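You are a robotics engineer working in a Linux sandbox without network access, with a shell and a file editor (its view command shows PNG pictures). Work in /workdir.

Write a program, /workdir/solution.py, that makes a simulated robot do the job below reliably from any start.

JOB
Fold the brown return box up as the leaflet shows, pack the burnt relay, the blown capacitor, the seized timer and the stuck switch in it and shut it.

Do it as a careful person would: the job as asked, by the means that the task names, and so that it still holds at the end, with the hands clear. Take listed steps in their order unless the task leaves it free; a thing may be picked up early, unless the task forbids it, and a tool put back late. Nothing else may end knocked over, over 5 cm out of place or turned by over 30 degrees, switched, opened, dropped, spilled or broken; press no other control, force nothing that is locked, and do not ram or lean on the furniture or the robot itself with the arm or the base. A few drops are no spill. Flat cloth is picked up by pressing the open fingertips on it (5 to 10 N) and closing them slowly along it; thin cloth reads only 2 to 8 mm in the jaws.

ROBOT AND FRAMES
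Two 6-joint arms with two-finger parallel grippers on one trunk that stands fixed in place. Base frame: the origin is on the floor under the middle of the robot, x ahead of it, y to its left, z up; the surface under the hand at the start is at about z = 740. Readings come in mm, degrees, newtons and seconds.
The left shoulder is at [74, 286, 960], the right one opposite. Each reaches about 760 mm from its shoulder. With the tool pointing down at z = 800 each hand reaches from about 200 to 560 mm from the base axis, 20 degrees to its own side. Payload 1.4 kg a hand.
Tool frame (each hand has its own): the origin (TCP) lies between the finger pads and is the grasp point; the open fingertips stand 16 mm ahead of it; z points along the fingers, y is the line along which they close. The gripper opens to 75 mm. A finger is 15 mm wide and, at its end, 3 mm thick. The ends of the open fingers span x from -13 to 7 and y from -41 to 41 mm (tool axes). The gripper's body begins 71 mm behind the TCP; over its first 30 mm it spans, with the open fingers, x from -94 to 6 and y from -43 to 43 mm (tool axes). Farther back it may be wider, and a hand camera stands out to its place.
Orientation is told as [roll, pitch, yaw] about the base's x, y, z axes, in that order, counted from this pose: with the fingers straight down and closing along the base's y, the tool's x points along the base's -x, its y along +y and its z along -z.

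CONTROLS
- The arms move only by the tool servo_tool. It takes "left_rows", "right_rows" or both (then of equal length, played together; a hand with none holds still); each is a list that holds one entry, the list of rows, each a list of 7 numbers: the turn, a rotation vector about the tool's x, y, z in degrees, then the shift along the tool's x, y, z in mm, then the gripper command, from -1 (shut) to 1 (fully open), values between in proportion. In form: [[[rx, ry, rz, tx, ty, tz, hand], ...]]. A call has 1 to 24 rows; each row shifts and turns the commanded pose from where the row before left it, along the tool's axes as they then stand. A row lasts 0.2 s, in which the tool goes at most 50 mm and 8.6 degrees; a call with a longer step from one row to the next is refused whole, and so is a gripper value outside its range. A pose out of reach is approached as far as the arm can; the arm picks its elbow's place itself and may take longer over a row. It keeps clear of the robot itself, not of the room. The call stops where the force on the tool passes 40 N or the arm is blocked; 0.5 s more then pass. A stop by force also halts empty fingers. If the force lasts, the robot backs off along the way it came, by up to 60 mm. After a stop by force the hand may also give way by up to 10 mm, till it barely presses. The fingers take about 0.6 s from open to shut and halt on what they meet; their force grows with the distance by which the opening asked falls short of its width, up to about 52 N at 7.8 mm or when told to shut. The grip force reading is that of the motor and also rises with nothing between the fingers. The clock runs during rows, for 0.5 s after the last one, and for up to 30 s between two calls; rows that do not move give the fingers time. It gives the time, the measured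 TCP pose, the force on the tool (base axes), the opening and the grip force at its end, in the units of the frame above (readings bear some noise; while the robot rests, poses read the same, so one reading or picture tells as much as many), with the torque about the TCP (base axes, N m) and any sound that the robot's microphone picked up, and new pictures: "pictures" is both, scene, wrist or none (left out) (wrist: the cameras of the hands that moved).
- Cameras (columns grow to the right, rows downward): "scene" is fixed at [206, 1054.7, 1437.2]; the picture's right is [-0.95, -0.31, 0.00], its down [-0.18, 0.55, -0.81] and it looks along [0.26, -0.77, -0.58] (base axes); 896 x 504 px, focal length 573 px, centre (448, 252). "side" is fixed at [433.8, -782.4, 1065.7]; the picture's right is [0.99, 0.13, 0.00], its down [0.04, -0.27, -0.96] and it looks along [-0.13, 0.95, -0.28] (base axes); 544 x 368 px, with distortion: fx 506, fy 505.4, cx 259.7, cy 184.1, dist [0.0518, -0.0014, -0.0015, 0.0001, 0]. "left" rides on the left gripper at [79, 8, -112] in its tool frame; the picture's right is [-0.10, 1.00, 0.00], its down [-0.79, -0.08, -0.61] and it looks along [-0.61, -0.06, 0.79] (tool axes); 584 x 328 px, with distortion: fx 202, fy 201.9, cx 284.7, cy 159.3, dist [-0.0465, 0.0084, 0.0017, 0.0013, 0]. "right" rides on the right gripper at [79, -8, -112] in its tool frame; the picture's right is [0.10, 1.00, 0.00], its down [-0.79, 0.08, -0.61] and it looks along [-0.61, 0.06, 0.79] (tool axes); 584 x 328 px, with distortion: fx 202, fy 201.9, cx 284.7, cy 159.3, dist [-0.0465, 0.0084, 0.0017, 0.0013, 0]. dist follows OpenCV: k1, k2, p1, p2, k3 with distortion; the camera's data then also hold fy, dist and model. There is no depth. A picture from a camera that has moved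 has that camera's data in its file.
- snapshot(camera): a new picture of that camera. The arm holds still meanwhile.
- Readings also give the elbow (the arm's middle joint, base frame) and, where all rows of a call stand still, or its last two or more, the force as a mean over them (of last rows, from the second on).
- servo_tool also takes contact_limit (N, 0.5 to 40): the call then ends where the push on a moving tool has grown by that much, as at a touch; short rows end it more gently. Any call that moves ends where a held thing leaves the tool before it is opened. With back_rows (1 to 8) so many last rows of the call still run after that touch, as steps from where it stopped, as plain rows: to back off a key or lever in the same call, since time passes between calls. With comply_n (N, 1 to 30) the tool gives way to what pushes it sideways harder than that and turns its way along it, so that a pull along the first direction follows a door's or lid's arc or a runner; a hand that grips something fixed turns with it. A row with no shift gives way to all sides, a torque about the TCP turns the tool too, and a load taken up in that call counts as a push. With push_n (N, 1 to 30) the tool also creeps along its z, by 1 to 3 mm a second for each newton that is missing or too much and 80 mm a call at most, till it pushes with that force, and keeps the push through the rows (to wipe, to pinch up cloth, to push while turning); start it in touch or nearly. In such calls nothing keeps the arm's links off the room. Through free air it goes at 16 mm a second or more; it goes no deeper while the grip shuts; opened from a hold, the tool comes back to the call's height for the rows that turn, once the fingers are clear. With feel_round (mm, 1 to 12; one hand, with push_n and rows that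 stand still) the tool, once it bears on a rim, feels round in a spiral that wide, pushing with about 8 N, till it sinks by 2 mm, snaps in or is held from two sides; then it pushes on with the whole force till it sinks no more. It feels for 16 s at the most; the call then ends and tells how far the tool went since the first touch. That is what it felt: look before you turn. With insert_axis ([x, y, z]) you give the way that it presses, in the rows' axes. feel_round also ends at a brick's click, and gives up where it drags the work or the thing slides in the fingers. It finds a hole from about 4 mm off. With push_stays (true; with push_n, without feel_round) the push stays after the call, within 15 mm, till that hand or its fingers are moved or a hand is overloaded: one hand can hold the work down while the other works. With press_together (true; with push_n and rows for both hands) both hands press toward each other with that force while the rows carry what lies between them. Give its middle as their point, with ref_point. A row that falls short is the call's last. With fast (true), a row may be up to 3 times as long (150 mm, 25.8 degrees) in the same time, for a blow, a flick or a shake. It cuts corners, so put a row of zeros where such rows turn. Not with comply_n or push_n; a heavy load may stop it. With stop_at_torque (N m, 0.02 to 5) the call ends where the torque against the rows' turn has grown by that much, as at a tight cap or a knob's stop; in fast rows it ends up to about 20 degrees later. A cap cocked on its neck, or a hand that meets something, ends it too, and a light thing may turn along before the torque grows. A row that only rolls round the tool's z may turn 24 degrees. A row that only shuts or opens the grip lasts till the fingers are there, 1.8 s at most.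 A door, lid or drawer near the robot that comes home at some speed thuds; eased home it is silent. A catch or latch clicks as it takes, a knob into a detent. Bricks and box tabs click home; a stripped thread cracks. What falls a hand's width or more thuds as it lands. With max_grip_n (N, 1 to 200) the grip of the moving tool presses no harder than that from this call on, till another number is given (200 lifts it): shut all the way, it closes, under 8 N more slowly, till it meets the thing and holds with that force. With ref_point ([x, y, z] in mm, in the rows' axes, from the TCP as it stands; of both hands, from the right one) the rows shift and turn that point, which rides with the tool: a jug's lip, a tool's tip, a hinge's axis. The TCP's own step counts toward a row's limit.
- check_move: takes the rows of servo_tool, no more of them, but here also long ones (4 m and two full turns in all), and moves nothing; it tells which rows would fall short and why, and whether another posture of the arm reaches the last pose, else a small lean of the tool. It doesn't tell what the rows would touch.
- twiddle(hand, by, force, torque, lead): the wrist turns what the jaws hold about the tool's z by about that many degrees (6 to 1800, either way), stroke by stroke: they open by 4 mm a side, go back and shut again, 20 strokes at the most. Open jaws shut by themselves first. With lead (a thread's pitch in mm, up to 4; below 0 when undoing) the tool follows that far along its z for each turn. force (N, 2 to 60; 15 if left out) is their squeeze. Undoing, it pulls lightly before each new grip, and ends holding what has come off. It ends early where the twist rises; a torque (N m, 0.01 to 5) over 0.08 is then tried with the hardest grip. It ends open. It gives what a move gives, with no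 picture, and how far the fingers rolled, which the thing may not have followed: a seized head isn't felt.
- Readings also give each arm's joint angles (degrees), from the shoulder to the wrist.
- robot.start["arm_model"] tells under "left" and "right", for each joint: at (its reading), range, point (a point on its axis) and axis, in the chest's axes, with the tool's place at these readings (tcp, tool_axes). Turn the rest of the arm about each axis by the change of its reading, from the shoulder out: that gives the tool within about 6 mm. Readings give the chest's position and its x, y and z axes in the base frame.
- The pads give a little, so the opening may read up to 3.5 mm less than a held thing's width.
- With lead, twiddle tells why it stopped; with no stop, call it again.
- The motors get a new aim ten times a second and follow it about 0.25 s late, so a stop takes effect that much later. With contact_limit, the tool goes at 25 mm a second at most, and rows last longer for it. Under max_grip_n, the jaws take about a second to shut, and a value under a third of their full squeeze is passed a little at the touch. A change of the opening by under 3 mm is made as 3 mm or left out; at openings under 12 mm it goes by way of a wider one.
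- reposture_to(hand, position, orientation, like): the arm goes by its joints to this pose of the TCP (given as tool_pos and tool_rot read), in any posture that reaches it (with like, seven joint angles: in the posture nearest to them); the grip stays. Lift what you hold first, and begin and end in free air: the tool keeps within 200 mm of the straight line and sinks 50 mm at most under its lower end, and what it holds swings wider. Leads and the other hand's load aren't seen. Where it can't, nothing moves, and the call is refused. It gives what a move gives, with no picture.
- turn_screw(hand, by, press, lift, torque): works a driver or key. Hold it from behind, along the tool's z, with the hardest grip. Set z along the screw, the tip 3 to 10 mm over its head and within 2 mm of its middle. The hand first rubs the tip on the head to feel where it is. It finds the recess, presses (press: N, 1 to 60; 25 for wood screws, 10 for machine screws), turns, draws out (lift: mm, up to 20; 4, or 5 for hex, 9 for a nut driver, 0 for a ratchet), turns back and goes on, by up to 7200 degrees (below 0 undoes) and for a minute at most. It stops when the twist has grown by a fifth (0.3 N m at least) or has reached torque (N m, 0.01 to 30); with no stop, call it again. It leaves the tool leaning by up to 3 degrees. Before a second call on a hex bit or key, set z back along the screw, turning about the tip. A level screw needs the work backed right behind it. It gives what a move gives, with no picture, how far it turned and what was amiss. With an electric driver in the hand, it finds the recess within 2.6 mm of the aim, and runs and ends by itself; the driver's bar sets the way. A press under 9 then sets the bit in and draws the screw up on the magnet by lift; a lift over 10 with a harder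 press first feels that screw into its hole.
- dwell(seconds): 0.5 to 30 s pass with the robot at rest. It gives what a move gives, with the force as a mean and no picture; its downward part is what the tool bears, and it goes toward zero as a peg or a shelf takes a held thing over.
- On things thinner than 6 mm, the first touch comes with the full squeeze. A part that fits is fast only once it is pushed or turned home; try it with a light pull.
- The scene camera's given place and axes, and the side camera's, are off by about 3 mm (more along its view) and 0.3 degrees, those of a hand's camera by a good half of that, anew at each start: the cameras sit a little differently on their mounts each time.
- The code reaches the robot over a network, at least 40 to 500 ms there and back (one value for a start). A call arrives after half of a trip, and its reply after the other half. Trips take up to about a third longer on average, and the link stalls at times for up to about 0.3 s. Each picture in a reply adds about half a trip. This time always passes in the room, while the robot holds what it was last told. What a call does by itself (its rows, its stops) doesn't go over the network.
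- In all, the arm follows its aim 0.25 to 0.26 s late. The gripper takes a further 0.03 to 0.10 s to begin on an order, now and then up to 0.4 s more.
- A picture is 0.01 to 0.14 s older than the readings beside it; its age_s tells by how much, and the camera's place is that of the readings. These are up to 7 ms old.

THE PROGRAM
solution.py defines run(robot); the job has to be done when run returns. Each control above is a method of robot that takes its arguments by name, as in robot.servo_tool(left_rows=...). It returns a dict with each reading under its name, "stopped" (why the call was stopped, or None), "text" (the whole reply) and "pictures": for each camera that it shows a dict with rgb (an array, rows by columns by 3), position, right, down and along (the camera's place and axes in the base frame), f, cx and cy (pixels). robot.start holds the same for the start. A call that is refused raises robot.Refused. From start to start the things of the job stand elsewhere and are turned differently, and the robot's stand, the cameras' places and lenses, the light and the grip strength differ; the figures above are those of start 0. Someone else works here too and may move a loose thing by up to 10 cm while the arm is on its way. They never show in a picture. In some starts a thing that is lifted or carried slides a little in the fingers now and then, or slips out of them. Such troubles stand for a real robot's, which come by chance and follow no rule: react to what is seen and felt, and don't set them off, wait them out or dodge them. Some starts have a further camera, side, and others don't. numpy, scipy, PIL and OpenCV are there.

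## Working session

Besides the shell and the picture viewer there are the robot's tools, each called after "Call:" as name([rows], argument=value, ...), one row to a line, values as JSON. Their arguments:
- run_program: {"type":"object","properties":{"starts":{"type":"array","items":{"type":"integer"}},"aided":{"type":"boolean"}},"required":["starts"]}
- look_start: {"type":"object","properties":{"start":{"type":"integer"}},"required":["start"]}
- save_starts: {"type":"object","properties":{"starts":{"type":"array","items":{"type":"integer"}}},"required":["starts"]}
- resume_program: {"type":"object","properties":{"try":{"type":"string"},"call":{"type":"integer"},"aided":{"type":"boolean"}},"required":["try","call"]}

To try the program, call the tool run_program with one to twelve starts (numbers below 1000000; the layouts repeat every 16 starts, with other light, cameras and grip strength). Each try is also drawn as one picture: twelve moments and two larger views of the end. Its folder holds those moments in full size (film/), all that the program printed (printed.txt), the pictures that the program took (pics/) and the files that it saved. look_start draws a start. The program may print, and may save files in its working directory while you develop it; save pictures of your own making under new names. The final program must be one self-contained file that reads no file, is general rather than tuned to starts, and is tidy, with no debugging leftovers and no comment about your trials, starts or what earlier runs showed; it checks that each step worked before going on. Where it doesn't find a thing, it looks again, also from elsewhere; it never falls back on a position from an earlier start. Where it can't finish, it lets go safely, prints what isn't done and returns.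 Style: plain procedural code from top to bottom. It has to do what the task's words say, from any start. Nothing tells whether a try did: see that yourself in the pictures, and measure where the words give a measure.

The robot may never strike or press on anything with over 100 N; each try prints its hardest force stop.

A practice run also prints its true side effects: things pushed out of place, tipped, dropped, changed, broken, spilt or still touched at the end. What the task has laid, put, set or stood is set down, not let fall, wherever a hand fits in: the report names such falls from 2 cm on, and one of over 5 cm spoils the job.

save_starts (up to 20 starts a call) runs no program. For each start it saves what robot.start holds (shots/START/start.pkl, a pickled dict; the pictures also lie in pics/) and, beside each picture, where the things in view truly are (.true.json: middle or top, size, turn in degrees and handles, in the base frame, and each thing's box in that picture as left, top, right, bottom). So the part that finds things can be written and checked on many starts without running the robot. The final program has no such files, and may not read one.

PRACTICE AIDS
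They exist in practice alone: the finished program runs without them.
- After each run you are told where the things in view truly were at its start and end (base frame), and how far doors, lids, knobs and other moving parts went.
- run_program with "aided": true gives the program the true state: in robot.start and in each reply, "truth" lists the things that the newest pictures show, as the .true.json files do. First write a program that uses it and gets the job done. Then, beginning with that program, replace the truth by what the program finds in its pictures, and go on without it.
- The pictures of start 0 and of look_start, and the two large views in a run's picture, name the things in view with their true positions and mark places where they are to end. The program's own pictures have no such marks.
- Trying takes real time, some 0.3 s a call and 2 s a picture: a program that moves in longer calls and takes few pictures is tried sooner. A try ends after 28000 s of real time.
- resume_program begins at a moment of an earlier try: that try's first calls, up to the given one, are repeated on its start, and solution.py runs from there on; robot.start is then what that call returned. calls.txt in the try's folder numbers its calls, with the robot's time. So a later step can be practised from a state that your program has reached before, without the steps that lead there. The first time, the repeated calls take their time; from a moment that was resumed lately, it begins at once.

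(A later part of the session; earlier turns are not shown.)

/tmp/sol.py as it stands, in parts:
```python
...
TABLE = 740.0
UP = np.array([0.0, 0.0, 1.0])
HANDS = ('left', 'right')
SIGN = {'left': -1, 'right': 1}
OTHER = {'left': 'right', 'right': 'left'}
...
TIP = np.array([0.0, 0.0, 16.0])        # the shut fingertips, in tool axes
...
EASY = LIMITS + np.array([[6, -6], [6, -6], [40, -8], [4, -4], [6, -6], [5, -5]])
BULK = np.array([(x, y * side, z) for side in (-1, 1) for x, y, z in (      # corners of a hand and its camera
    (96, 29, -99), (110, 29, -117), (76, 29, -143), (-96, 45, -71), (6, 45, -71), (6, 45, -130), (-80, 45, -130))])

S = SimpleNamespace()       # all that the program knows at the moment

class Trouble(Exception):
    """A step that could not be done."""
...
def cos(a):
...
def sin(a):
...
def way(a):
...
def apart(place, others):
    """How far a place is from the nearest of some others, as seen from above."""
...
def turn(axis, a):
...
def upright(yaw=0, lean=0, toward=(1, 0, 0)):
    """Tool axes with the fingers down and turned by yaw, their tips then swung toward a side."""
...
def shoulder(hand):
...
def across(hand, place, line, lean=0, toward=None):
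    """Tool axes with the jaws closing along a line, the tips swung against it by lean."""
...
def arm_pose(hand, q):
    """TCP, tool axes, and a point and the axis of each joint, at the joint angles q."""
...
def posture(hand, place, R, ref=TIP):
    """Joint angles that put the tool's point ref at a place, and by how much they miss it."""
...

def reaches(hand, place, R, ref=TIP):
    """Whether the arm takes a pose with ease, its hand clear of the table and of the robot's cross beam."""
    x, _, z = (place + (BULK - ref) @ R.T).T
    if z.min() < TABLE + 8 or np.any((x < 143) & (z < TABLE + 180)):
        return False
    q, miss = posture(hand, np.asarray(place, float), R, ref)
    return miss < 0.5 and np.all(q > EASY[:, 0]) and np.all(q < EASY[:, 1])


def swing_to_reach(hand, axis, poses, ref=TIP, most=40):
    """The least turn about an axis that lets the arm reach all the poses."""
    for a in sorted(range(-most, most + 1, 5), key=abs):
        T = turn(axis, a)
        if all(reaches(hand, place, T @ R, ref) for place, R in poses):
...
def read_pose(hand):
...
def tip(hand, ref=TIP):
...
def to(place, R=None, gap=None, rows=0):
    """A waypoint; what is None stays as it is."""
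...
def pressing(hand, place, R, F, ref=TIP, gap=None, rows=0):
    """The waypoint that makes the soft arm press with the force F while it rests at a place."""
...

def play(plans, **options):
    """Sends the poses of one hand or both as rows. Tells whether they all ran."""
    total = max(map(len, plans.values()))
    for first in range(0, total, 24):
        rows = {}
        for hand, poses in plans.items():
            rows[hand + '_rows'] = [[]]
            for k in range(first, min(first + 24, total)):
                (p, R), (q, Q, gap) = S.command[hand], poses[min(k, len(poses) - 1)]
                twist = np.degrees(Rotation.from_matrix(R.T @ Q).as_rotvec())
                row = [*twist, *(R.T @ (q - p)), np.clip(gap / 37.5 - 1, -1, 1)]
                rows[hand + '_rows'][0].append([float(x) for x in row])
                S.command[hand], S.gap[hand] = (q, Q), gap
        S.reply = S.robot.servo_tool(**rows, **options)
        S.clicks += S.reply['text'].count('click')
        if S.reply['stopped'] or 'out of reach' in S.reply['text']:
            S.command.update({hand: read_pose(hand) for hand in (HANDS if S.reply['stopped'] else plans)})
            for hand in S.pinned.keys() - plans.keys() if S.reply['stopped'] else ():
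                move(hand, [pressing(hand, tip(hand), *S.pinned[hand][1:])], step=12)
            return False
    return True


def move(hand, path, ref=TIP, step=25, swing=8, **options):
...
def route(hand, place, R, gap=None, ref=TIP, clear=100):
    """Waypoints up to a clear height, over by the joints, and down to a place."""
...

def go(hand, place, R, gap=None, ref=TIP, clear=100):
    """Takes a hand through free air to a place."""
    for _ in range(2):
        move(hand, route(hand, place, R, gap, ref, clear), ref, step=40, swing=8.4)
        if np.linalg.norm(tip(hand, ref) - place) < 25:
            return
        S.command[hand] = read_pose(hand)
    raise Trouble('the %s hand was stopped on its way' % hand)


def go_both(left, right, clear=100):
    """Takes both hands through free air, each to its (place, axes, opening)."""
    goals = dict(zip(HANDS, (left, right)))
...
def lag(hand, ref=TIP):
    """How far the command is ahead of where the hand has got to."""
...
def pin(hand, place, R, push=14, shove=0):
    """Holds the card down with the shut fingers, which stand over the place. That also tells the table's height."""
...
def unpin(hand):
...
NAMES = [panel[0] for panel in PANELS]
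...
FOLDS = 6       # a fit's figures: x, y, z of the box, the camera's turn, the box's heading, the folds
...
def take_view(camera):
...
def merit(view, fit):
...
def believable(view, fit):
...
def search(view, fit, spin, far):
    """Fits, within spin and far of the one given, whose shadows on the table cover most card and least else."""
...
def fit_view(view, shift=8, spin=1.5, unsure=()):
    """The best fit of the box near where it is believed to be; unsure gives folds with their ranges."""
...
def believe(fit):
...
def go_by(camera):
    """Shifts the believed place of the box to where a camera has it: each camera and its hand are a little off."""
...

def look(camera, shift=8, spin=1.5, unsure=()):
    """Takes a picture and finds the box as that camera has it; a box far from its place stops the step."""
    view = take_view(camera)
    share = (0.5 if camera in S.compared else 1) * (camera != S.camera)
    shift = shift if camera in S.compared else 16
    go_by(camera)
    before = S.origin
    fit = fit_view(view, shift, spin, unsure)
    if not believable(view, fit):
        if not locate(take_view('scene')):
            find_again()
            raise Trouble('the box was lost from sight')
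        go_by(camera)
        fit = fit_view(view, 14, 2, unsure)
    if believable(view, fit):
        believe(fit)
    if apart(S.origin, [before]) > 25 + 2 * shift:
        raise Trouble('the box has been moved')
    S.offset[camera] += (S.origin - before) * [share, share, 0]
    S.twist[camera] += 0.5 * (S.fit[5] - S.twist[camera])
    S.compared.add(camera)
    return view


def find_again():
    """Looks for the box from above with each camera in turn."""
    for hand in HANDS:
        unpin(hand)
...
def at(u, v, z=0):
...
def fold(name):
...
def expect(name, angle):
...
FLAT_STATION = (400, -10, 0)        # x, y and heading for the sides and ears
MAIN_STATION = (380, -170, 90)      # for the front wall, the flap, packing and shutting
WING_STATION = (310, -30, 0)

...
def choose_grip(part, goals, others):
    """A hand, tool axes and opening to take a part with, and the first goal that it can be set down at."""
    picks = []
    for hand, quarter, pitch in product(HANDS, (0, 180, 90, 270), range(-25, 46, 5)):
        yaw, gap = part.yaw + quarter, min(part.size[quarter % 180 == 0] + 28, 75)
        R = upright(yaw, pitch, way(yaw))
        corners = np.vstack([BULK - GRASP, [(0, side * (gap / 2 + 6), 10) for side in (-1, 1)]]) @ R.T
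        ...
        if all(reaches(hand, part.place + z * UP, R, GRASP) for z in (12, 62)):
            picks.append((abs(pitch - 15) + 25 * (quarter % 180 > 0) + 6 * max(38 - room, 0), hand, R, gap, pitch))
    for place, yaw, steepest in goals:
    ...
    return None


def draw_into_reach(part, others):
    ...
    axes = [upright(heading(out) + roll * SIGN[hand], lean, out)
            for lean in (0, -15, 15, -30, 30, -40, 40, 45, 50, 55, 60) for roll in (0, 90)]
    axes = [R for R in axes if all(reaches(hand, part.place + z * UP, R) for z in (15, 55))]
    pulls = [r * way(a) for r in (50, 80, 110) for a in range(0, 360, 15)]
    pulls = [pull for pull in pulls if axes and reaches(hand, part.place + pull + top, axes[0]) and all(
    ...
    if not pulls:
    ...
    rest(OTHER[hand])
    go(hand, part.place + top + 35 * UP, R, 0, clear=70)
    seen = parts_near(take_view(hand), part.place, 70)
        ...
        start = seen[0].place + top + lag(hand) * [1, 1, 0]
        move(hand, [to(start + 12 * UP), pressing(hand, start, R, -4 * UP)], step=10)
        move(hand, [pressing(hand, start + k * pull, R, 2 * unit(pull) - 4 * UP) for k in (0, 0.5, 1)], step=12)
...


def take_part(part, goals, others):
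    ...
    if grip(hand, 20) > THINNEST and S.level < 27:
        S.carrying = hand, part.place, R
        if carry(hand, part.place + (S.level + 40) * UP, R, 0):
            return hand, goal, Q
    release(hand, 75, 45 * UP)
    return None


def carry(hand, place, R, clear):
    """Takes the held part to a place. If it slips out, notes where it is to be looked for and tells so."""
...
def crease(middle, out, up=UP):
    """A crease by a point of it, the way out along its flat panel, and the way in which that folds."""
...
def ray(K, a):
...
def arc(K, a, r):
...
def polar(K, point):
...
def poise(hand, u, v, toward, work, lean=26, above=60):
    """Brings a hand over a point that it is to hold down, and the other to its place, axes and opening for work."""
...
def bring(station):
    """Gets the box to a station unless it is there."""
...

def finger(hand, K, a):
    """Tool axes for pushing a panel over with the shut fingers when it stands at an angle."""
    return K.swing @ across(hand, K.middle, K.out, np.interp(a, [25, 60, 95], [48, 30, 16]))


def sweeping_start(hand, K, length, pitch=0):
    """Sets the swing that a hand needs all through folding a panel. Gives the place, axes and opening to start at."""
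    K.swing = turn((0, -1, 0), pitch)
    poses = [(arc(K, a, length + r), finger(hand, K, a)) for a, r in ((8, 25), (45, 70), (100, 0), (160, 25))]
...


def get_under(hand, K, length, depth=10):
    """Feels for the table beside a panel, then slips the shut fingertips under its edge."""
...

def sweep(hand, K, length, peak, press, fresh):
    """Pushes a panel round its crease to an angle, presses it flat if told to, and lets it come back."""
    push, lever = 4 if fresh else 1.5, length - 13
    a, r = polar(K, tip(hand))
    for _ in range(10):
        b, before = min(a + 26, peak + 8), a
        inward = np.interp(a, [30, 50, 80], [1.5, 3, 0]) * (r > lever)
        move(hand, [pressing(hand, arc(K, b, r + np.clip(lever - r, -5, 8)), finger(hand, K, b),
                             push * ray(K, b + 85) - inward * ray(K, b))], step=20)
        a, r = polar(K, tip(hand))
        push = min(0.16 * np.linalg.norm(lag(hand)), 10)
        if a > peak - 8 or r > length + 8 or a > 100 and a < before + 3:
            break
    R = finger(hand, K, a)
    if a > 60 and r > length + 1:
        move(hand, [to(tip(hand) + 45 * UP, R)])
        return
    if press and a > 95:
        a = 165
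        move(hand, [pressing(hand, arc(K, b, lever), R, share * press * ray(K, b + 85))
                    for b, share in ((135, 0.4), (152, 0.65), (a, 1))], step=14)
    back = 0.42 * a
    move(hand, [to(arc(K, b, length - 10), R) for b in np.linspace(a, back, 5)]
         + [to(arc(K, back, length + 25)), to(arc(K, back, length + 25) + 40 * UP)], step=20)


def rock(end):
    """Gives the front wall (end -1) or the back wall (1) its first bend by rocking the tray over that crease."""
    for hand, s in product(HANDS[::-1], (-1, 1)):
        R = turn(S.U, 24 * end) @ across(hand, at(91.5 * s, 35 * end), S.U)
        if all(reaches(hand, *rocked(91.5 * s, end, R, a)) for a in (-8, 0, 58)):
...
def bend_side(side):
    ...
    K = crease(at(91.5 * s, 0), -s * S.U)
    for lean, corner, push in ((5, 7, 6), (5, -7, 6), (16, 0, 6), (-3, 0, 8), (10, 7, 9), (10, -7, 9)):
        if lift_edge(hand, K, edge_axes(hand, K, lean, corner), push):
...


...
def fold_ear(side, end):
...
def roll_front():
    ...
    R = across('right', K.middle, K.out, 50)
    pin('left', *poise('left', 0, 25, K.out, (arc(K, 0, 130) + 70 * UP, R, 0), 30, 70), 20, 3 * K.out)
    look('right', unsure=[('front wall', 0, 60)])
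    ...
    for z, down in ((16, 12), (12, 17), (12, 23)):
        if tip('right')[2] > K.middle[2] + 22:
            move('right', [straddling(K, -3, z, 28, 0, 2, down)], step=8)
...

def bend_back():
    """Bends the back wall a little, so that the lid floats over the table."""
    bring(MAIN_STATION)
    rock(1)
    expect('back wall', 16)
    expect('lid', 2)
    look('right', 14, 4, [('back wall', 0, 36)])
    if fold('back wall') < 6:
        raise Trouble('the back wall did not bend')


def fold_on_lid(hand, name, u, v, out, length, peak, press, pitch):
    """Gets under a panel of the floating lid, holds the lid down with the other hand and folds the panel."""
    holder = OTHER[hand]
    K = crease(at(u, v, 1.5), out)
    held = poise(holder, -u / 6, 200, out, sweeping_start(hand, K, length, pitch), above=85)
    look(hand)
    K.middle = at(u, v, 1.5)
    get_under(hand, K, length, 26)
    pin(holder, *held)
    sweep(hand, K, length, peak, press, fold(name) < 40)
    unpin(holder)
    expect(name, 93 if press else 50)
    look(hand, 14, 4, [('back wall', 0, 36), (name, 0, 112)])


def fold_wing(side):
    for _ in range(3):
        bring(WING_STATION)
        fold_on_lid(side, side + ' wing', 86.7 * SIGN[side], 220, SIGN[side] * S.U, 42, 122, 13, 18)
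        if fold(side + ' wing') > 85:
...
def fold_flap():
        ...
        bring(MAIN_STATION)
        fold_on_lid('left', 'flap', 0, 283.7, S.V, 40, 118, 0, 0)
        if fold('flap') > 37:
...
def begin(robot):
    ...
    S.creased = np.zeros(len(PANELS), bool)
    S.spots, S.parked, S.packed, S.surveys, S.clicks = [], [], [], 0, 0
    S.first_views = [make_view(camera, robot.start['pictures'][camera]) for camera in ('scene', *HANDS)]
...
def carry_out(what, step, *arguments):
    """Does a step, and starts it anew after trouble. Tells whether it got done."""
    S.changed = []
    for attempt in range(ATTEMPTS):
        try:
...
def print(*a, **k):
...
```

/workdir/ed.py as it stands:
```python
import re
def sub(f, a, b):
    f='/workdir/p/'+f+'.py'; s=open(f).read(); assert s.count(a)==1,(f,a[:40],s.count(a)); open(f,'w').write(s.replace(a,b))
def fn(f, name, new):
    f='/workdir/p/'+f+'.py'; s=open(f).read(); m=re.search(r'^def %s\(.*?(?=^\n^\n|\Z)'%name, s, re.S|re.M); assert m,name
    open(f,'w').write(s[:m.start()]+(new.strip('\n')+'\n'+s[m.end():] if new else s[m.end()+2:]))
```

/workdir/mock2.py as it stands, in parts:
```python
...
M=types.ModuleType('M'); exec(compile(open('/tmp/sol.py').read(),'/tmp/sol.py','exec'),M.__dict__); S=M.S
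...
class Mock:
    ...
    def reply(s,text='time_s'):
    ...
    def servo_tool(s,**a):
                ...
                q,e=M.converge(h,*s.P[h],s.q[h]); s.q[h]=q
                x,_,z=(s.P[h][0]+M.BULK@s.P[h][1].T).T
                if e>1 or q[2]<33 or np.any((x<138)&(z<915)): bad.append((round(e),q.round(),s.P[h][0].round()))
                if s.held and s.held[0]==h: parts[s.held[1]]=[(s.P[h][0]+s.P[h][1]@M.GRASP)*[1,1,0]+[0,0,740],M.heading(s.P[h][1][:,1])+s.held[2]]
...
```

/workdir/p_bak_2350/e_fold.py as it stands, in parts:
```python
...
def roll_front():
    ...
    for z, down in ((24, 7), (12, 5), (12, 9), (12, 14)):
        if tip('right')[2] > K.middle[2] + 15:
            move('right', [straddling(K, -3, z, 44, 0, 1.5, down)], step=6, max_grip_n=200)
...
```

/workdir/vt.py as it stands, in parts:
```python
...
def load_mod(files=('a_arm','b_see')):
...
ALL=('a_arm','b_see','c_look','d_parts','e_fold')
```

```bash
cd /workdir && cp -r p p_bak_0500 && python3 - <<'EOF'
from ed import *
sub('a_arm','''(-80, 45, -130))])
''','''(-80, 45, -130))])
BALLS = np.array([(4, 50, -3, 43), (4, -50, -3, 43), (-40, 0, -78, 117), (105, 0, -126, 41)])    # its room at the trunk
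''')
fn('a_arm','reaches','''
def reaches(hand, place, R, ref=TIP):
    """Whether the arm takes a pose with ease, clear of the table, of the robot's trunk and of the leaflet's board."""
    x, y, z = (place + (BALLS[:, :3] - ref) @ R.T).T
    beam = np.hypot(np.maximum(x - 120, 0), np.maximum(z - 848, 0)) - BALLS[:, 3]
    column = np.hypot(x[3] - 85, y[3] - shoulder(hand)[1]) - 35
    if (place + (BULK - ref) @ R.T)[:, 2].min() < TABLE + 8 or min(*beam, column) < S.margin:
        return False
    q, miss = posture(hand, np.asarray(place, float), R, ref)
    x, y, z = arm_pose(hand, q)[2][3:].T
    board = np.hypot(np.maximum((475 - x) * cos(30) + (z - TABLE) * sin(30), 0), np.maximum(285 - y, 0))
    return miss < 0.5 and np.all(q > EASY[:, 0]) and np.all(q < EASY[:, 1]) and board.min() > 64
''')
sub('a_arm','''        S.clicks += S.reply['text'].count('click')
''','''        S.clicks += S.reply['text'].count('click')
        S.margin = min(S.margin + 4 * at_trunk(), 32)
''')
sub('a_arm','''def play(plans, **options):''','''def at_trunk():
    return "robot's body" in S.reply['text']


def play(plans, **options):''')
fn('a_arm','go','''
def go(hand, place, R, gap=None, ref=TIP, clear=100):
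    """Takes a hand through free air to a place."""
    for _ in range(2):
        move(hand, route(hand, place, R, gap, ref, clear), ref, step=40, swing=8.4)
        if np.linalg.norm(tip(hand, ref) - place) < 25:
            return
        S.command[hand] = read_pose(hand)
        if at_trunk():
            move(hand, [to(tip(hand) + [60, 0, 10])])
    raise Trouble('the %s hand was stopped on its way' % hand)
''')
sub('e_fold','''    S.changed = []
    for attempt''','''    S.changed, S.margin = [], 10
    for attempt''')
sub('d_parts','MAIN_STATION = (380, -170, 90) ','MAIN_STATION = (388, -170, 90) ')
fn('c_look','locate','''
def adopt(fit, unsure):
    """Believes a fit's place of the box and, of its folds, those that were in doubt."""
    told = [name in [other for other, _, _ in unsure] for name in NAMES[1:]]
    believe(np.r_[fit[:FOLDS + 1], np.where(told, fit[FOLDS + 1:], S.fit[FOLDS + 1:])])


def locate(view, spin=30, far=130):
    """Looks for the box farther afield in one view, if need be with the last folds otherwise. Tells whether it is there."""
    go_by(view.camera)
    before = S.fit
    trials = search(view, np.r_[S.fit[:3], 0, 0, 0, S.fit[FOLDS:]], spin, far)
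    for unsure in ([], [(name, -60 * ('ear' in name), 112) for name in S.changed])[:1 + bool(S.changed)]:
        fits = []
        for S.fit in trials:
            fits.append(fit_view(view, 10, 4, unsure))
        fit = max(fits, key=lambda f: merit(view, f))
        if believable(view, fit):
            adopt(fit, unsure)
            return True
    believe(before)
    return False
''')
fn('c_look','look','''
def look(camera, shift=8, spin=1.5, unsure=()):
    """Takes a picture and finds the box as that camera has it; a box far from its place stops the step."""
    view = take_view(camera)
    share = (0.5 if camera in S.compared else 1) * (camera != S.camera)
    shift = shift if camera in S.compared else 16
    go_by(camera)
    before = S.fit
    fit = fit_view(view, shift, spin, unsure)
    if not believable(view, fit):
        if not locate(take_view('scene')):
            raise Trouble('the box was lost from sight')
        go_by(camera)
        fit = fit_view(view, 14, 2, unsure)
    if believable(view, fit):
        adopt(fit, unsure)
    elif unsure or apart(S.origin, [before[:3]]) > 30:
        raise Trouble('the box is not as it should be')
    else:
        believe(before)
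    if apart(S.origin, [before[:3]]) > 25 + 2 * shift:
        raise Trouble('the box has been moved')
    S.offset[camera] += (S.origin - before[:3]) * [share, share, 0]
    S.twist[camera] += 0.5 * (S.fit[5] - S.twist[camera])
    S.compared.add(camera)
    return view
''')
fn('e_fold','finger','''
def finger(hand, K, a):
    """Tool axes for pushing a panel over with the shut fingers when it stands at an angle."""
    return K.swing @ across(hand, K.middle, K.out, np.interp(a, [25, 60, 95, 130], [48, 28, 6, 14]))
''')
fn('e_fold','sweep','''
def sweep(hand, K, length, peak, press, fresh):
    """Pushes a panel round its crease to an angle, presses it flat if told to, and lets it come back.

    The arm is soft, so it is led ahead of the panel; the holding hand tells how far the card gives way."""
    push, lever = 4 if fresh else 1.5, length - 12
    middle, held = K.middle, tip(OTHER[hand])
    a, r = polar(K, tip(hand))
    for _ in range(12):
        ahead = min(a + (26 if a < 70 or not fresh else 18), peak + 10)
        b, radius = min(ahead, max(a + 8, 85)), r + np.clip(lever - r, -5, 10)
        inward = np.interp(a, [30, 50, 80], [1.5, 3, 0]) * (r > lever)
        move(hand, [pressing(hand, K.middle + radius * (cos(ahead) * K.out + sin(b) * UP), finger(hand, K, b),
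                             push * ray(K, b + 85) - inward * ray(K, b))], step=20)
        K.middle = middle + K.out * (K.out @ (tip(OTHER[hand]) - held))
        a, r = polar(K, tip(hand))
        push = min(0.16 * np.linalg.norm(lag(hand)), 12)
        if a > peak - 8 or r > length + 8:
            break
    R = finger(hand, K, a)
    if a > 60 and r > length + 1:
        path = [to(tip(hand) + 45 * UP, R)]
    else:
        if press and a > 95:
            a, R = 165, finger(hand, K, 165)
            move(hand, [pressing(hand, arc(K, b, lever - 1), R, (push + share * (press - push)) * ray(K, b + 85))
                        for b, share in ((135, 0.25), (152, 0.6), (a, 1))], step=14)
        path = [to(arc(K, b, length - 10), R) for b in np.linspace(a, 0.42 * a, 5)] + [to(arc(K, 0.42 * a, length + 25))]
    move(hand, path + [to(K.middle + 35 * K.out + 105 * UP)], step=20)
''')
sub('e_fold',"((5, 7, 6), (5, -7, 6), (16, 0, 6), (-3, 0, 8), (10, 7, 9), (10, -7, 9))","((5, 7, 6), (5, -7, 6), (16, 0, 6), (10, 7, 9), (10, -7, 9))")
sub('e_fold',"poise('left', 0, 25, K.out, (arc(K, 0, 130) + 70 * UP, R, 0), 30, 70)","poise('left', -10, 16, K.out, (arc(K, 0, 130) + 70 * UP, R, 0), 30, 70)")
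sub('e_fold',"        if tip('right')[2] > K.middle[2] + 22:","        if tip('right')[2] > K.middle[2] + 15:")
fn('e_fold','bend_back','''
def bend_back():
    """Bends the back wall a little, so that the lid floats over the table."""
    bring(MAIN_STATION)
    rock(1)
    expect('back wall', 16)
    expect('lid', 1)
    go('right', at(0, 20, 110), upright(S.heading), 75)
    look('right', 14, 4, [('back wall', 0, 36)] + [(side + ' back ear', 60, 100) for side in HANDS])
    if fold('back wall') < 8:
        for side in HANDS:
            if fold(side + ' back ear') < 84:
                fold_ear(side, 1)
        raise Trouble('the back wall did not bend')
''')
fn('e_fold','fold_on_lid','''
def fold_on_lid(hand, name, u, v, out, length, peak, press, pitch):
    """Gets under a panel of the floating lid, holds the lid down with the other hand and folds the panel."""
    holder = OTHER[hand]
    K = crease(at(u, v, 1.5), out)
    held = poise(holder, -u / 6, 192, out, sweeping_start(hand, K, length, pitch), above=85)
    look(hand)
    K.middle = at(u, v, 1.5)
    get_under(hand, K, length, 22)
    pin(holder, *held, 22, 4 * out)
    sweep(hand, K, length, peak, press, fold(name) < 40)
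    unpin(holder)
    expect(name, 90 if press else 50)
    if press:
        go(holder, at(0, 150, 110), upright(S.heading))
    look(holder if press else hand, 10, 3, [(name, 0, 112), ('back wall', 0, 36)])
''')
sub('e_fold',"SIGN[side] * S.U, 42, 122, 13, 18)","SIGN[side] * S.U, 42, 124, 15, 18)")
sub('e_fold',"S.V, 40, 118, 0, 0)","S.V, 40, 102, 0, 0)")
EOF
python3 - <<'EOF'
s=open('/workdir/mock2.py').read()
s=s.replace("""                x,_,z=(s.P[h][0]+M.BULK@s.P[h][1].T).T
                if e>1 or q[2]<33 or np.any((x<138)&(z<915)): bad.append((round(e),q.round(),s.P[h][0].round()))""",
"""                x,y,z=(s.P[h][0]+M.BALLS[:,:3]@s.P[h][1].T).T
                body=min(*(np.hypot(np.maximum(x-120,0),np.maximum(z-848,0))-M.BALLS[:,3]),np.hypot(x[3]-85,y[3]-M.shoulder(h)[1])-35)
                x,y,z=M.arm_pose(h,q)[2][3:].T; board=np.hypot(np.maximum((475-x)*0.866+(z-740)*0.5,0),np.maximum(285-y,0)).min()
                if e>1 or q[2]<33 or body<5 or board<60: bad.append((round(e+max(5-body,0)+max(60-board,0)),'e%.0f body%.0f board%.0f'%(e,body,board),q.round(),s.P[h][0].round()))""")
open('/workdir/mock2.py','w').write(s)
EOF
sed -i 's/        S.changed = \[\]$/        S.changed, S.margin = [], 10/' p/z_debug.py
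python3 build.py out=/tmp/sol.py && for L in 8 0; do python3 mock2.py $L; done
```

```text
1983 lines
layout 8 [312.  97.  -4.] 4
   MOCK 242 ['fold_wing', 'fold_on_lid', 'go', 'move', 'play'] left 3 (25, 'e25 body235 board319', array([37., 65., 32., 78., 90., 37.]), array([460., -30., 866.]))
Trouble when trying to fold the left wing: the left hand cannot reach its work.
   MOCK 244 ['find_again', 'rest', 'go', 'move', 'play'] left 1 (33, 'e33 body227 board320', array([36., 62., 32., 84., 90., 37.]), array([437., -11., 886.]))
Trouble when trying to fold the left wing: the left hand cannot reach its work.
Not done: fold the left wing, fold the flap, raise the back wall, pack the parts, shut the lid.
0:0/0s 1:0/98s 2:49/21s 3:60/19s 4:71/24s 5:88/25s 6:105/28s 7:120/27s 8:135/27s 9:150/27s 10:165/84s 11:211/14s 12:220/39s 13:243/10s FAILED  real 3
time 444.29999999999995 calls 246 pics 53 pushes 1
layout 0 [341. 112.   4.] 4
   MOCK 251 ['fold_wing', 'fold_on_lid', 'go', 'move', 'play'] left 3 (25, 'e25 body235 board319', array([37., 65., 32., 78., 90., 37.]), array([460., -30., 866.]))
Trouble when trying to fold the left wing: the left hand cannot reach its work.
   MOCK 253 ['find_again', 'rest', 'go', 'move', 'play'] left 1 (33, 'e33 body227 board320', array([36., 62., 32., 84., 90., 37.]), array([437., -11., 886.]))
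Trouble when trying to fold the left wing: the left hand cannot reach its work.
Not done: fold the left wing, fold the flap, raise the back wall, pack the parts, shut the lid.
0:0/0s 1:0/112s 2:58/21s 3:69/19s 4:80/24s 5:97/25s 6:114/28s 7:129/28s 8:144/27s 9:159/27s 10:174/83s 11:220/14s 12:229/39s 13:252/10s FAILED  real 3
time 456.70000000000005 calls 255 pics 55 pushes 1
```

```bash
cd /workdir && cat > t24.py <<'EOF'
from vt import *
M=load_mod(ALL); S=M.S; S.margin=10
def info(hand,place,R):
    q,miss=M.posture(hand,place,R); x,y,z=M.arm_pose(hand,q)[2][3:].T
    board=np.hypot(np.maximum((475-x)*0.866+(z-740)*0.5,0),np.maximum(285-y,0)).min()
    low=(place+(M.BULK-M.TIP)@R.T)[:,2].min()-740
    return miss,board,low,np.minimum(q-M.EASY[:,0],M.EASY[:,1]-q).min()
for st in ((310,-30,0),(310,-60,0),(320,-60,10),(320,-70,20),(330,-90,25),(330,-100,35)):
    M.believe(np.r_[st[0],st[1],740,0,0,0,st[2],np.zeros(14)])
    for side in M.HANDS:
        s=M.SIGN[side]; K=M.crease(M.at(86.7*s,220,1.5),s*S.U); out=''
        for pitch in (0,10,20,30,40):
            K.swing=M.turn(K.out*(-1 if side=='left' else 1),pitch)
            I=np.array([info(side,M.arc(K,a,42+r),M.finger(side,K,a)) for a,r in ((8,25),(45,70),(100,0),(160,25))])
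            out+=' | %d: m%.0f b%.0f l%.0f q%.0f'%(pitch,I[:,0].max(),I[:,1].min(),I[:,2].min(),I[:,3].min())
        h=M.OTHER[side]; p=M.at(-86.7*s/6,192,3); R=M.across(h,p,K.out,26,K.out)
        try: T=M.swing_to_reach(h,K.out,[(p+90*M.UP,R),(p+30*K.out,R)]); w=np.degrees(np.arccos((np.trace(T)-1)/2))
        except M.Trouble: w=-1
        print(st,side[0],out,'holder swing %.0f'%w)
EOF
python3 t24.py
```

```text
(310, -30, 0) l  | 0: m32 b30 l36 q-20 | 10: m0 b30 l34 q-15 | 20: m0 b30 l30 q18 | 30: m0 b38 l11 q36 | 40: m0 b55 l-8 q38 holder swing 0
(310, -30, 0) r  | 0: m13 b373 l36 q-22 | 10: m0 b368 l34 q10 | 20: m0 b371 l30 q32 | 30: m0 b377 l11 q33 | 40: m0 b384 l-8 q32 holder swing 5
(310, -60, 0) l  | 0: m43 b61 l36 q-20 | 10: m12 b62 l34 q-28 | 20: m0 b62 l30 q9 | 30: m0 b67 l11 q29 | 40: m0 b78 l-8 q41 holder swing 0
(310, -60, 0) r  | 0: m2 b401 l36 q-30 | 10: m0 b400 l34 q16 | 20: m0 b403 l30 q32 | 30: m0 b408 l11 q31 | 40: m0 b413 l-8 q30 holder swing 10
(320, -60, 10) l  | 0: m20 b17 l36 q-20 | 10: m0 b27 l34 q-2 | 20: m0 b50 l30 q22 | 30: m0 b73 l11 q37 | 40: m0 b87 l-8 q45 holder swing 10
(320, -60, 10) r  | 0: m40 b365 l36 q-40 | 10: m13 b356 l34 q-16 | 20: m0 b364 l30 q4 | 30: m0 b374 l11 q25 | 40: m0 b381 l-8 q27 holder swing 5
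(320, -70, 20) l  | 0: m0 b46 l36 q-1 | 10: m0 b72 l34 q20 | 20: m0 b91 l30 q34 | 30: m0 b107 l11 q38 | 40: m0 b122 l-8 q31 holder swing 15
(320, -70, 20) r  | 0: m70 b334 l36 q-30 | 10: m53 b327 l34 q-30 | 20: m25 b335 l30 q-40 | 30: m0 b350 l11 q-14 | 40: m0 b361 l-8 q15 holder swing 0
(330, -90, 25) l  | 0: m0 b69 l36 q3 | 10: m0 b92 l34 q21 | 20: m0 b110 l30 q34 | 30: m0 b126 l11 q33 | 40: m0 b141 l-8 q27 holder swing 20
(330, -90, 25) r  | 0: m90 b335 l36 q-31 | 10: m77 b330 l34 q-31 | 20: m52 b336 l30 q-31 | 30: m27 b352 l11 q-20 | 40: m0 b365 l-8 q-24 holder swing 0
(330, -100, 35) l  | 0: m0 b124 l36 q28 | 10: m0 b142 l34 q28 | 20: m0 b158 l30 q22 | 30: m0 b174 l11 q18 | 40: m0 b188 l-8 q13 holder swing 20
(330, -100, 35) r  | 0: m112 b304 l36 q-32 | 10: m97 b302 l34 q-32 | 20: m84 b308 l30 q-32 | 30: m59 b330 l11 q-31 | 40: m36 b346 l-8 q-20 holder swing 0
```

```bash
cd /workdir && python3 - <<'EOF'
s=open('t24.py').read()
s=s.replace("((310,-30,0),(310,-60,0),(320,-60,10),(320,-70,20),(330,-90,25),(330,-100,35))","((400,-10,0),(425,-10,0),(415,15,0),(400,-10,-10),(400,-10,10),(400,-30,0),(415,-5,0),(390,-25,0))").replace("86.7*s,220","91.5*s,0").replace("42+r","49+r").replace("for side in M.HANDS","for side in ['left']").replace("-86.7*s/6,192","-40*s,0")
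open('t24b.py','w').write(s)
EOF
python3 t24b.py
```

```text
(400, -10, 0) l  | 0: m0 b60 l37 q34 | 10: m0 b86 l35 q34 | 20: m0 b111 l31 q35 | 30: m0 b135 l12 q33 | 40: m0 b150 l-7 q23 holder swing 0
(425, -10, 0) l  | 0: m0 b38 l37 q30 | 10: m0 b64 l35 q34 | 20: m0 b89 l31 q35 | 30: m0 b114 l12 q35 | 40: m0 b128 l-7 q29 holder swing 0
(415, 15, 0) l  | 0: m0 b45 l37 q34 | 10: m0 b71 l35 q34 | 20: m0 b96 l31 q33 | 30: m0 b120 l12 q33 | 40: m0 b135 l-7 q27 holder swing 0
(400, -10, -10) l  | 0: m0 b15 l37 q27 | 10: m0 b37 l35 q33 | 20: m0 b61 l31 q32 | 30: m0 b84 l12 q30 | 40: m0 b105 l-7 q29 holder swing 0
(400, -10, 10) l  | 0: m0 b110 l37 q35 | 10: m0 b136 l35 q34 | 20: m0 b161 l31 q26 | 30: m0 b177 l12 q19 | 40: m0 b191 l-7 q11 holder swing 0
(400, -30, 0) l  | 0: m0 b63 l37 q34 | 10: m0 b89 l35 q35 | 20: m0 b114 l31 q36 | 30: m0 b139 l12 q33 | 40: m0 b154 l-7 q24 holder swing 0
(415, -5, 0) l  | 0: m0 b46 l37 q34 | 10: m0 b72 l35 q34 | 20: m0 b98 l31 q34 | 30: m0 b122 l12 q34 | 40: m0 b136 l-7 q27 holder swing 0
(390, -25, 0) l  | 0: m0 b70 l37 q34 | 10: m0 b96 l35 q35 | 20: m0 b122 l31 q36 | 30: m0 b146 l12 q30 | 40: m0 b161 l-7 q21 holder swing 0
```

```bash
cd /workdir && python3 - <<'EOF'
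from ed import *
sub('d_parts',"WING_STATION = (310, -30, 0)","WING_STATIONS = {'right': (310, -30, 0), 'left': (318, -66, 18)}")
sub('e_fold',"bring(WING_STATION)","bring(WING_STATIONS[side])")
sub('e_fold',"K.swing = turn((0, -1, 0), pitch)","K.swing = turn(S.U, pitch)")
sub('a_arm',"board.min() > 64","board.min() > 70")
sub('e_fold',"""        go(holder, at(0, 150, 110), upright(S.heading))
""","""        place, R = at(0, 160, 105), across(holder, S.origin, out, 12, out)
        go(holder, place, swing_to_reach(holder, out, [(place, R)]) @ R)
""")
EOF
python3 build.py out=/tmp/sol.py && for L in 8 0 4 7 9 11; do python3 mock2.py $L; done
```

```text
1984 lines
layout 8 [312.  97.  -4.] 4
   MOCK 244 ['slide', 'rest', 'go', 'move', 'play'] left 1 (0, 'e0 body233 board316', array([35., 59., 33., 73., 86., 34.]), array([467., -27., 905.]))
The box is folded, packed and shut.
0:0/0s 1:0/98s 2:49/21s 3:60/19s 4:71/24s 5:88/25s 6:105/28s 7:120/27s 8:135/27s 9:150/27s 10:165/84s 11:211/14s 12:220/38s 13:243/43s 14:268/38s 15:289/20s 16:299/83s 17:350/42s  real 5
time 662.4000000000007 calls 369 pics 82 pushes 1
layout 0 [341. 112.   4.] 4
   MOCK 253 ['slide', 'rest', 'go', 'move', 'play'] left 1 (0, 'e0 body233 board316', array([35., 59., 33., 73., 86., 34.]), array([467., -27., 905.]))
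The box is folded, packed and shut.
0:0/0s 1:0/112s 2:58/21s 3:69/19s 4:80/24s 5:97/25s 6:114/28s 7:129/28s 8:144/27s 9:159/27s 10:174/83s 11:220/14s 12:229/38s 13:252/43s 14:277/38s 15:298/20s 16:308/83s 17:359/42s  real 6
time 674.8000000000009 calls 378 pics 84 pushes 1
layout 4 [395. 129.   0.] 4
   MOCK 265 ['slide', 'rest', 'go', 'move', 'play'] left 1 (0, 'e0 body233 board316', array([35., 59., 33., 73., 86., 34.]), array([467., -27., 905.]))
The box is folded, packed and shut.
0:0/0s 1:0/139s 2:70/21s 3:81/19s 4:92/24s 5:109/24s 6:126/28s 7:141/28s 8:156/27s 9:171/27s 10:186/83s 11:232/14s 12:241/38s 13:264/43s 14:289/38s 15:310/20s 16:320/83s 17:371/42s  real 6
time 703.000000000001 calls 390 pics 86 pushes 1
layout 7 [387. 219.  87.] 4
Trouble when trying to clear the table: the stuck switch is out of reach.
Trouble when trying to clear the table: the stuck switch is out of reach.
Not done: clear the table, bend the left side, bend the right side, raise the left side, raise the right side,
0:0/0s 1:0/88s FAILED  real 1
time 95.4 calls 48 pics 12 pushes 0
layout 9 [347. 311.  -7.] 4
   MOCK 263 ['slide', 'rest', 'go', 'move', 'play'] left 1 (0, 'e0 body233 board316', array([35., 59., 33., 73., 86., 34.]), array([467., -27., 905.]))
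The box is folded, packed and shut.
0:0/0s 1:0/138s 2:68/21s 3:79/19s 4:90/24s 5:107/24s 6:124/28s 7:139/27s 8:154/27s 9:169/27s 10:184/84s 11:230/14s 12:239/38s 13:262/43s 14:287/38s 15:308/20s 16:318/83s 17:369/42s  real 6
time 702.000000000001 calls 388 pics 86 pushes 2
layout 11 [338. 290. -18.] 4
   MOCK 262 ['slide', 'rest', 'go', 'move', 'play'] left 1 (0, 'e0 body233 board316', array([35., 59., 33., 73., 86., 34.]), array([467., -27., 905.]))
The box is folded, packed and shut.
0:0/0s 1:0/129s 2:67/21s 3:78/19s 4:89/24s 5:106/25s 6:123/28s 7:138/27s 8:153/27s 9:168/27s 10:183/84s 11:229/14s 12:238/38s 13:261/43s 14:286/38s 15:307/20s 16:317/83s 17:368/42s  real 6
time 693.600000000001 calls 387 pics 86 pushes 2
```

```bash
cd /workdir && ./lg 059_start149 40 56 all | cut -c1-200 | sed 's/| TRUE/|/' ; echo; ./lg 059_start169 10 24 all | cut -c1-200 | sed 's/| TRUE/|/'
```

```text
40 release R(-405,-463,59) e(2,3,-5) F(2,-3,0) o48
41 go_both L(-165,25,210) e(-1,1,0) F(0,-1,0) o75 R(-401,-158,205) e(5,-5,-5) F(1,-1,0) o75
45 go L(4,252,190) e(0,0,0) F(0,0,1)
SPOTS (248,-213) (219,-361) (596,-281) (535,-347) (597,-353) | rel(532,-332,750,176,0) cap(245,-226,750,130,0) tim(605,-264,751,178,0) swi(590,-332,750,180,0)
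46 go R(-487,-148,94) e(1,0,0) F(1,1,0) o75
PARTS cap(254,-216,135) | rel(532,-332,750,176,0) cap(245,-226,750,130,0) tim(605,-264,751,178,0) swi(590,-332,750,180,0)
48 go R(-483,-154,47) e(3,-2,2) F(1,0,1) o75
PARTS cap(247,-213,139) | rel(532,-332,750,176,0) cap(245,-226,750,130,0) tim(605,-264,751,178,0) swi(590,-332,750,180,0)
50 take_part R(-491,-144,39) e(1,-1,43) F(-2,1,0) o62
!! ["right hand out of reach, : row 2 (row 2: the arm would meet the robot's body; short by 10.0 mm and 0.0 degrees)"]
51 grip R(-490,-144,39) e(0,0,0) F(1,0,0)
52 release R(-492,-143,81) e(-1,1,-3) F(0,-1,0) o75
53 go R(-487,-147,95) e(1,1,1) F(-2,1,0) o75
PARTS cap(254,-214,135) | rel(532,-332,750,176,0) cap(245,-226,750,130,0) tim(605,-264,751,178,0) swi(590,-332,750,180,0)
55 go R(-484,-151,46) e(1,0,1) F(0,1,1) o75
PARTS cap(247,-213,138) | rel(532,-332,750,176,0) cap(245,-226,750,130,0) tim(605,-264,751,178,0) swi(590,-332,750,180,0)

PARTS swi(311,-48,175) tim(340,54,71) cap(431,-152,332) | rel(203,123,750,79,0) cap(440,-155,750,-32,0) tim(348,54,751,68,0) swi(312,-45,750,175,0)
11 go R(360,14,48) e(0,-1,2) F(0,0,1) o74
PARTS swi(307,-48,177) | rel(203,123,750,79,0) cap(440,-155,750,-32,0) tim(348,54,751,68,0) swi(312,-45,750,175,0)
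13 take_part R(361,11,40) e(0,-2,43) F(-2,1,-1) o54
!! ["right hand out of reach, : row 2 (row 2: the arm would meet the robot's body; short by 10.0 mm and 0.0 degrees)"]
14 grip R(361,11,39) e(1,0,-1) F(-1,0,0)
15 release R(364,8,77) e(3,-2,-6) F(-2,1,-2) o75
16 go R(363,5,93) e(2,-2,-2) F(1,-1,0) o75
PARTS swi(312,-48,172) tim(340,54,70) cap(432,-153,328) | rel(203,123,750,79,0) cap(440,-155,750,-32,0) tim(348,54,751,68,0) swi(312,-45,750,175,0)
18 go R(361,17,47) e(0,1,1) F(0,0,1) o75
PARTS swi(307,-49,178) | rel(203,123,750,79,0) cap(440,-155,750,-32,0) tim(348,54,751,68,0) swi(312,-45,750,175,0)
20 take_part R(364,11,37) e(3,1,40) F(1,1,2) o57
!! ["right hand out of reach, : row 2 (row 2: the arm would meet the robot's body; short by 12.0 mm and 0.0 degrees)"]
21 settle R(361,11,39) e(0,0,2) F(-1,2,0) o55
22 grip R(361,11,39) e(-1,0,2) F(1,0,0)
23 release R(361,11,82) e(0,0,-2) F(1,-1,-1) o75
24 go R(361,5,97) e(-1,-2,2) F(-1,0,1) o75
```

```bash
cd /workdir && python3 - <<'EOF'
from ed import *
sub('d_parts','''for roll in (0, 90)]
    axes = [R for R in axes if''','''for roll in (0, 90)]
    axes += [upright(0, lean, (-1, 0, 0)) for lean in (20, 30, 40)]
    axes = [R for R in axes if''')
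sub('d_parts',"go(hand, part.place + top + 35 * UP, R, 0, clear=70)","go(hand, part.place + top + 35 * UP, R, 75, clear=70)")
sub('d_parts',"[to(start + 12 * UP), pressing(hand, start, R, -4 * UP)]","[to(None, gap=0), to(start + 12 * UP, rows=4), pressing(hand, start, R, -4 * UP)]")
sub('d_parts','''            picks.append((abs(pitch - 15) + 25 * (quarter % 180 > 0) + 6 * max(38 - room, 0), hand, R, gap, pitch))''',
'''            misses = sum(np.trace(Q.T @ R) > 2.6 for Q in S.missed)
            cost = abs(pitch - 15) + 25 * (quarter % 180 > 0) + 6 * max(38 - room, 0) + 15 * misses
            picks.append((cost, hand, R, gap, pitch))''')
sub('d_parts','''        S.carrying = hand, part.place, R
        if carry(hand, part.place + (S.level + 40) * UP, R, 0):
            return hand, goal, Q
    release''','''        S.carrying, S.missed = (hand, part.place, R), []
        if carry(hand, part.place + (S.level + 40) * UP, R, 0):
            return hand, goal, Q
    S.missed.append(R)
    release''')
sub('e_fold',"S.spots, S.parked, S.packed, S.surveys, S.clicks = [], [], [], 0, 0","S.spots, S.parked, S.packed, S.missed, S.surveys, S.clicks = [], [], [], [], 0, 0")
EOF
python3 build.py out=/tmp/sol.py last=1 && for L in 0 1 2 3 4 5 6 7 9 10 11 12 13 14 15; do python3 mock2.py $L | grep -v "^The box\|^layout\|^0:0" | sed "s/^/L$L /"; done; python3 mock2.py 7 x 2,183,7,178 3,182,100,-120 | tail -8;  python3 mock2.py 12 x 0,185,-116,93 1,185,-250,40 | tail -8
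```

```text
1988 lines
L0 time 116.9 calls 59 pics 13 pushes 1
L1 drawn seized timer [ 698. -195.  740.]
L1 drawn seized timer [ 591.7 -166.5  740. ]
L1 drawn seized timer [ 591.7 -166.5  740. ]
L1 Trouble when trying to clear the table: the left hand cannot reach its work.
L1 Trouble when trying to clear the table: the left hand cannot reach its work.
L1 Not done: clear the table.
L1 time 123.30000000000001 calls 65 pics 17 pushes 4
L2 time 109.7 calls 51 pics 11 pushes 1
L3 Trouble when trying to clear the table: the left hand cannot reach its work.
L3 Trouble when trying to clear the table: the left hand cannot reach its work.
L3 Not done: clear the table.
L3 time 89.10000000000001 calls 47 pics 11 pushes 2
L4 time 145.09999999999997 calls 71 pics 15 pushes 1
L5 Trouble when trying to clear the table: the left hand cannot reach its work.
L5 Trouble when trying to clear the table: the left hand cannot reach its work.
L5 Not done: clear the table.
L5 time 109.70000000000002 calls 55 pics 13 pushes 3
L6 time 118.3 calls 58 pics 13 pushes 2
L7 drawn stuck switch [182. 100. 740.]
L7 drawn stuck switch [237.    4.7 740. ]
L7 drawn stuck switch [237.    4.7 740. ]
L7 time 200.69999999999993 calls 101 pics 25 pushes 7
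L9 time 142.89999999999998 calls 69 pics 15 pushes 2
L10 time 109.49999999999999 calls 56 pics 13 pushes 2
L11 time 134.3 calls 68 pics 15 pushes 2
L12 time 168.39999999999995 calls 82 pics 20 pushes 5
L13 time 99.10000000000001 calls 49 pics 11 pushes 1
L14 time 146.1 calls 66 pics 13 pushes 1
L15 drawn blown capacitor [693.  48. 740.]
L15 drawn blown capacitor [597.7  -7.  740. ]
L15 drawn blown capacitor [597.7  -7.  740. ]
L15 Trouble when trying to clear the table: the left hand cannot reach its work.
L15 Trouble when trying to clear the table: the left hand cannot reach its work.
L15 Not done: clear the table.
L15 time 126.50000000000001 calls 61 pics 15 pushes 3
layout 7 [387. 219.  87.] 4
drawn stuck switch [182. 100. 740.]
drawn stuck switch [237.    4.7 740. ]
drawn stuck switch [237.    4.7 740. ]
The box is folded, packed and shut.
0:0/0s 1:0/211s  real 6
time 214.69999999999993 calls 110 pics 27 pushes 7
layout 12 [482.  32. -72.] 4
drawn blown capacitor [ 185. -250.  740.]
drawn blown capacitor [ 280.3 -195.   740. ]
drawn blown capacitor [ 280.3 -195.   740. ]
The box is folded, packed and shut.
0:0/0s 1:0/211s  real 4
time 216.59999999999988 calls 103 pics 24 pushes 5
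```

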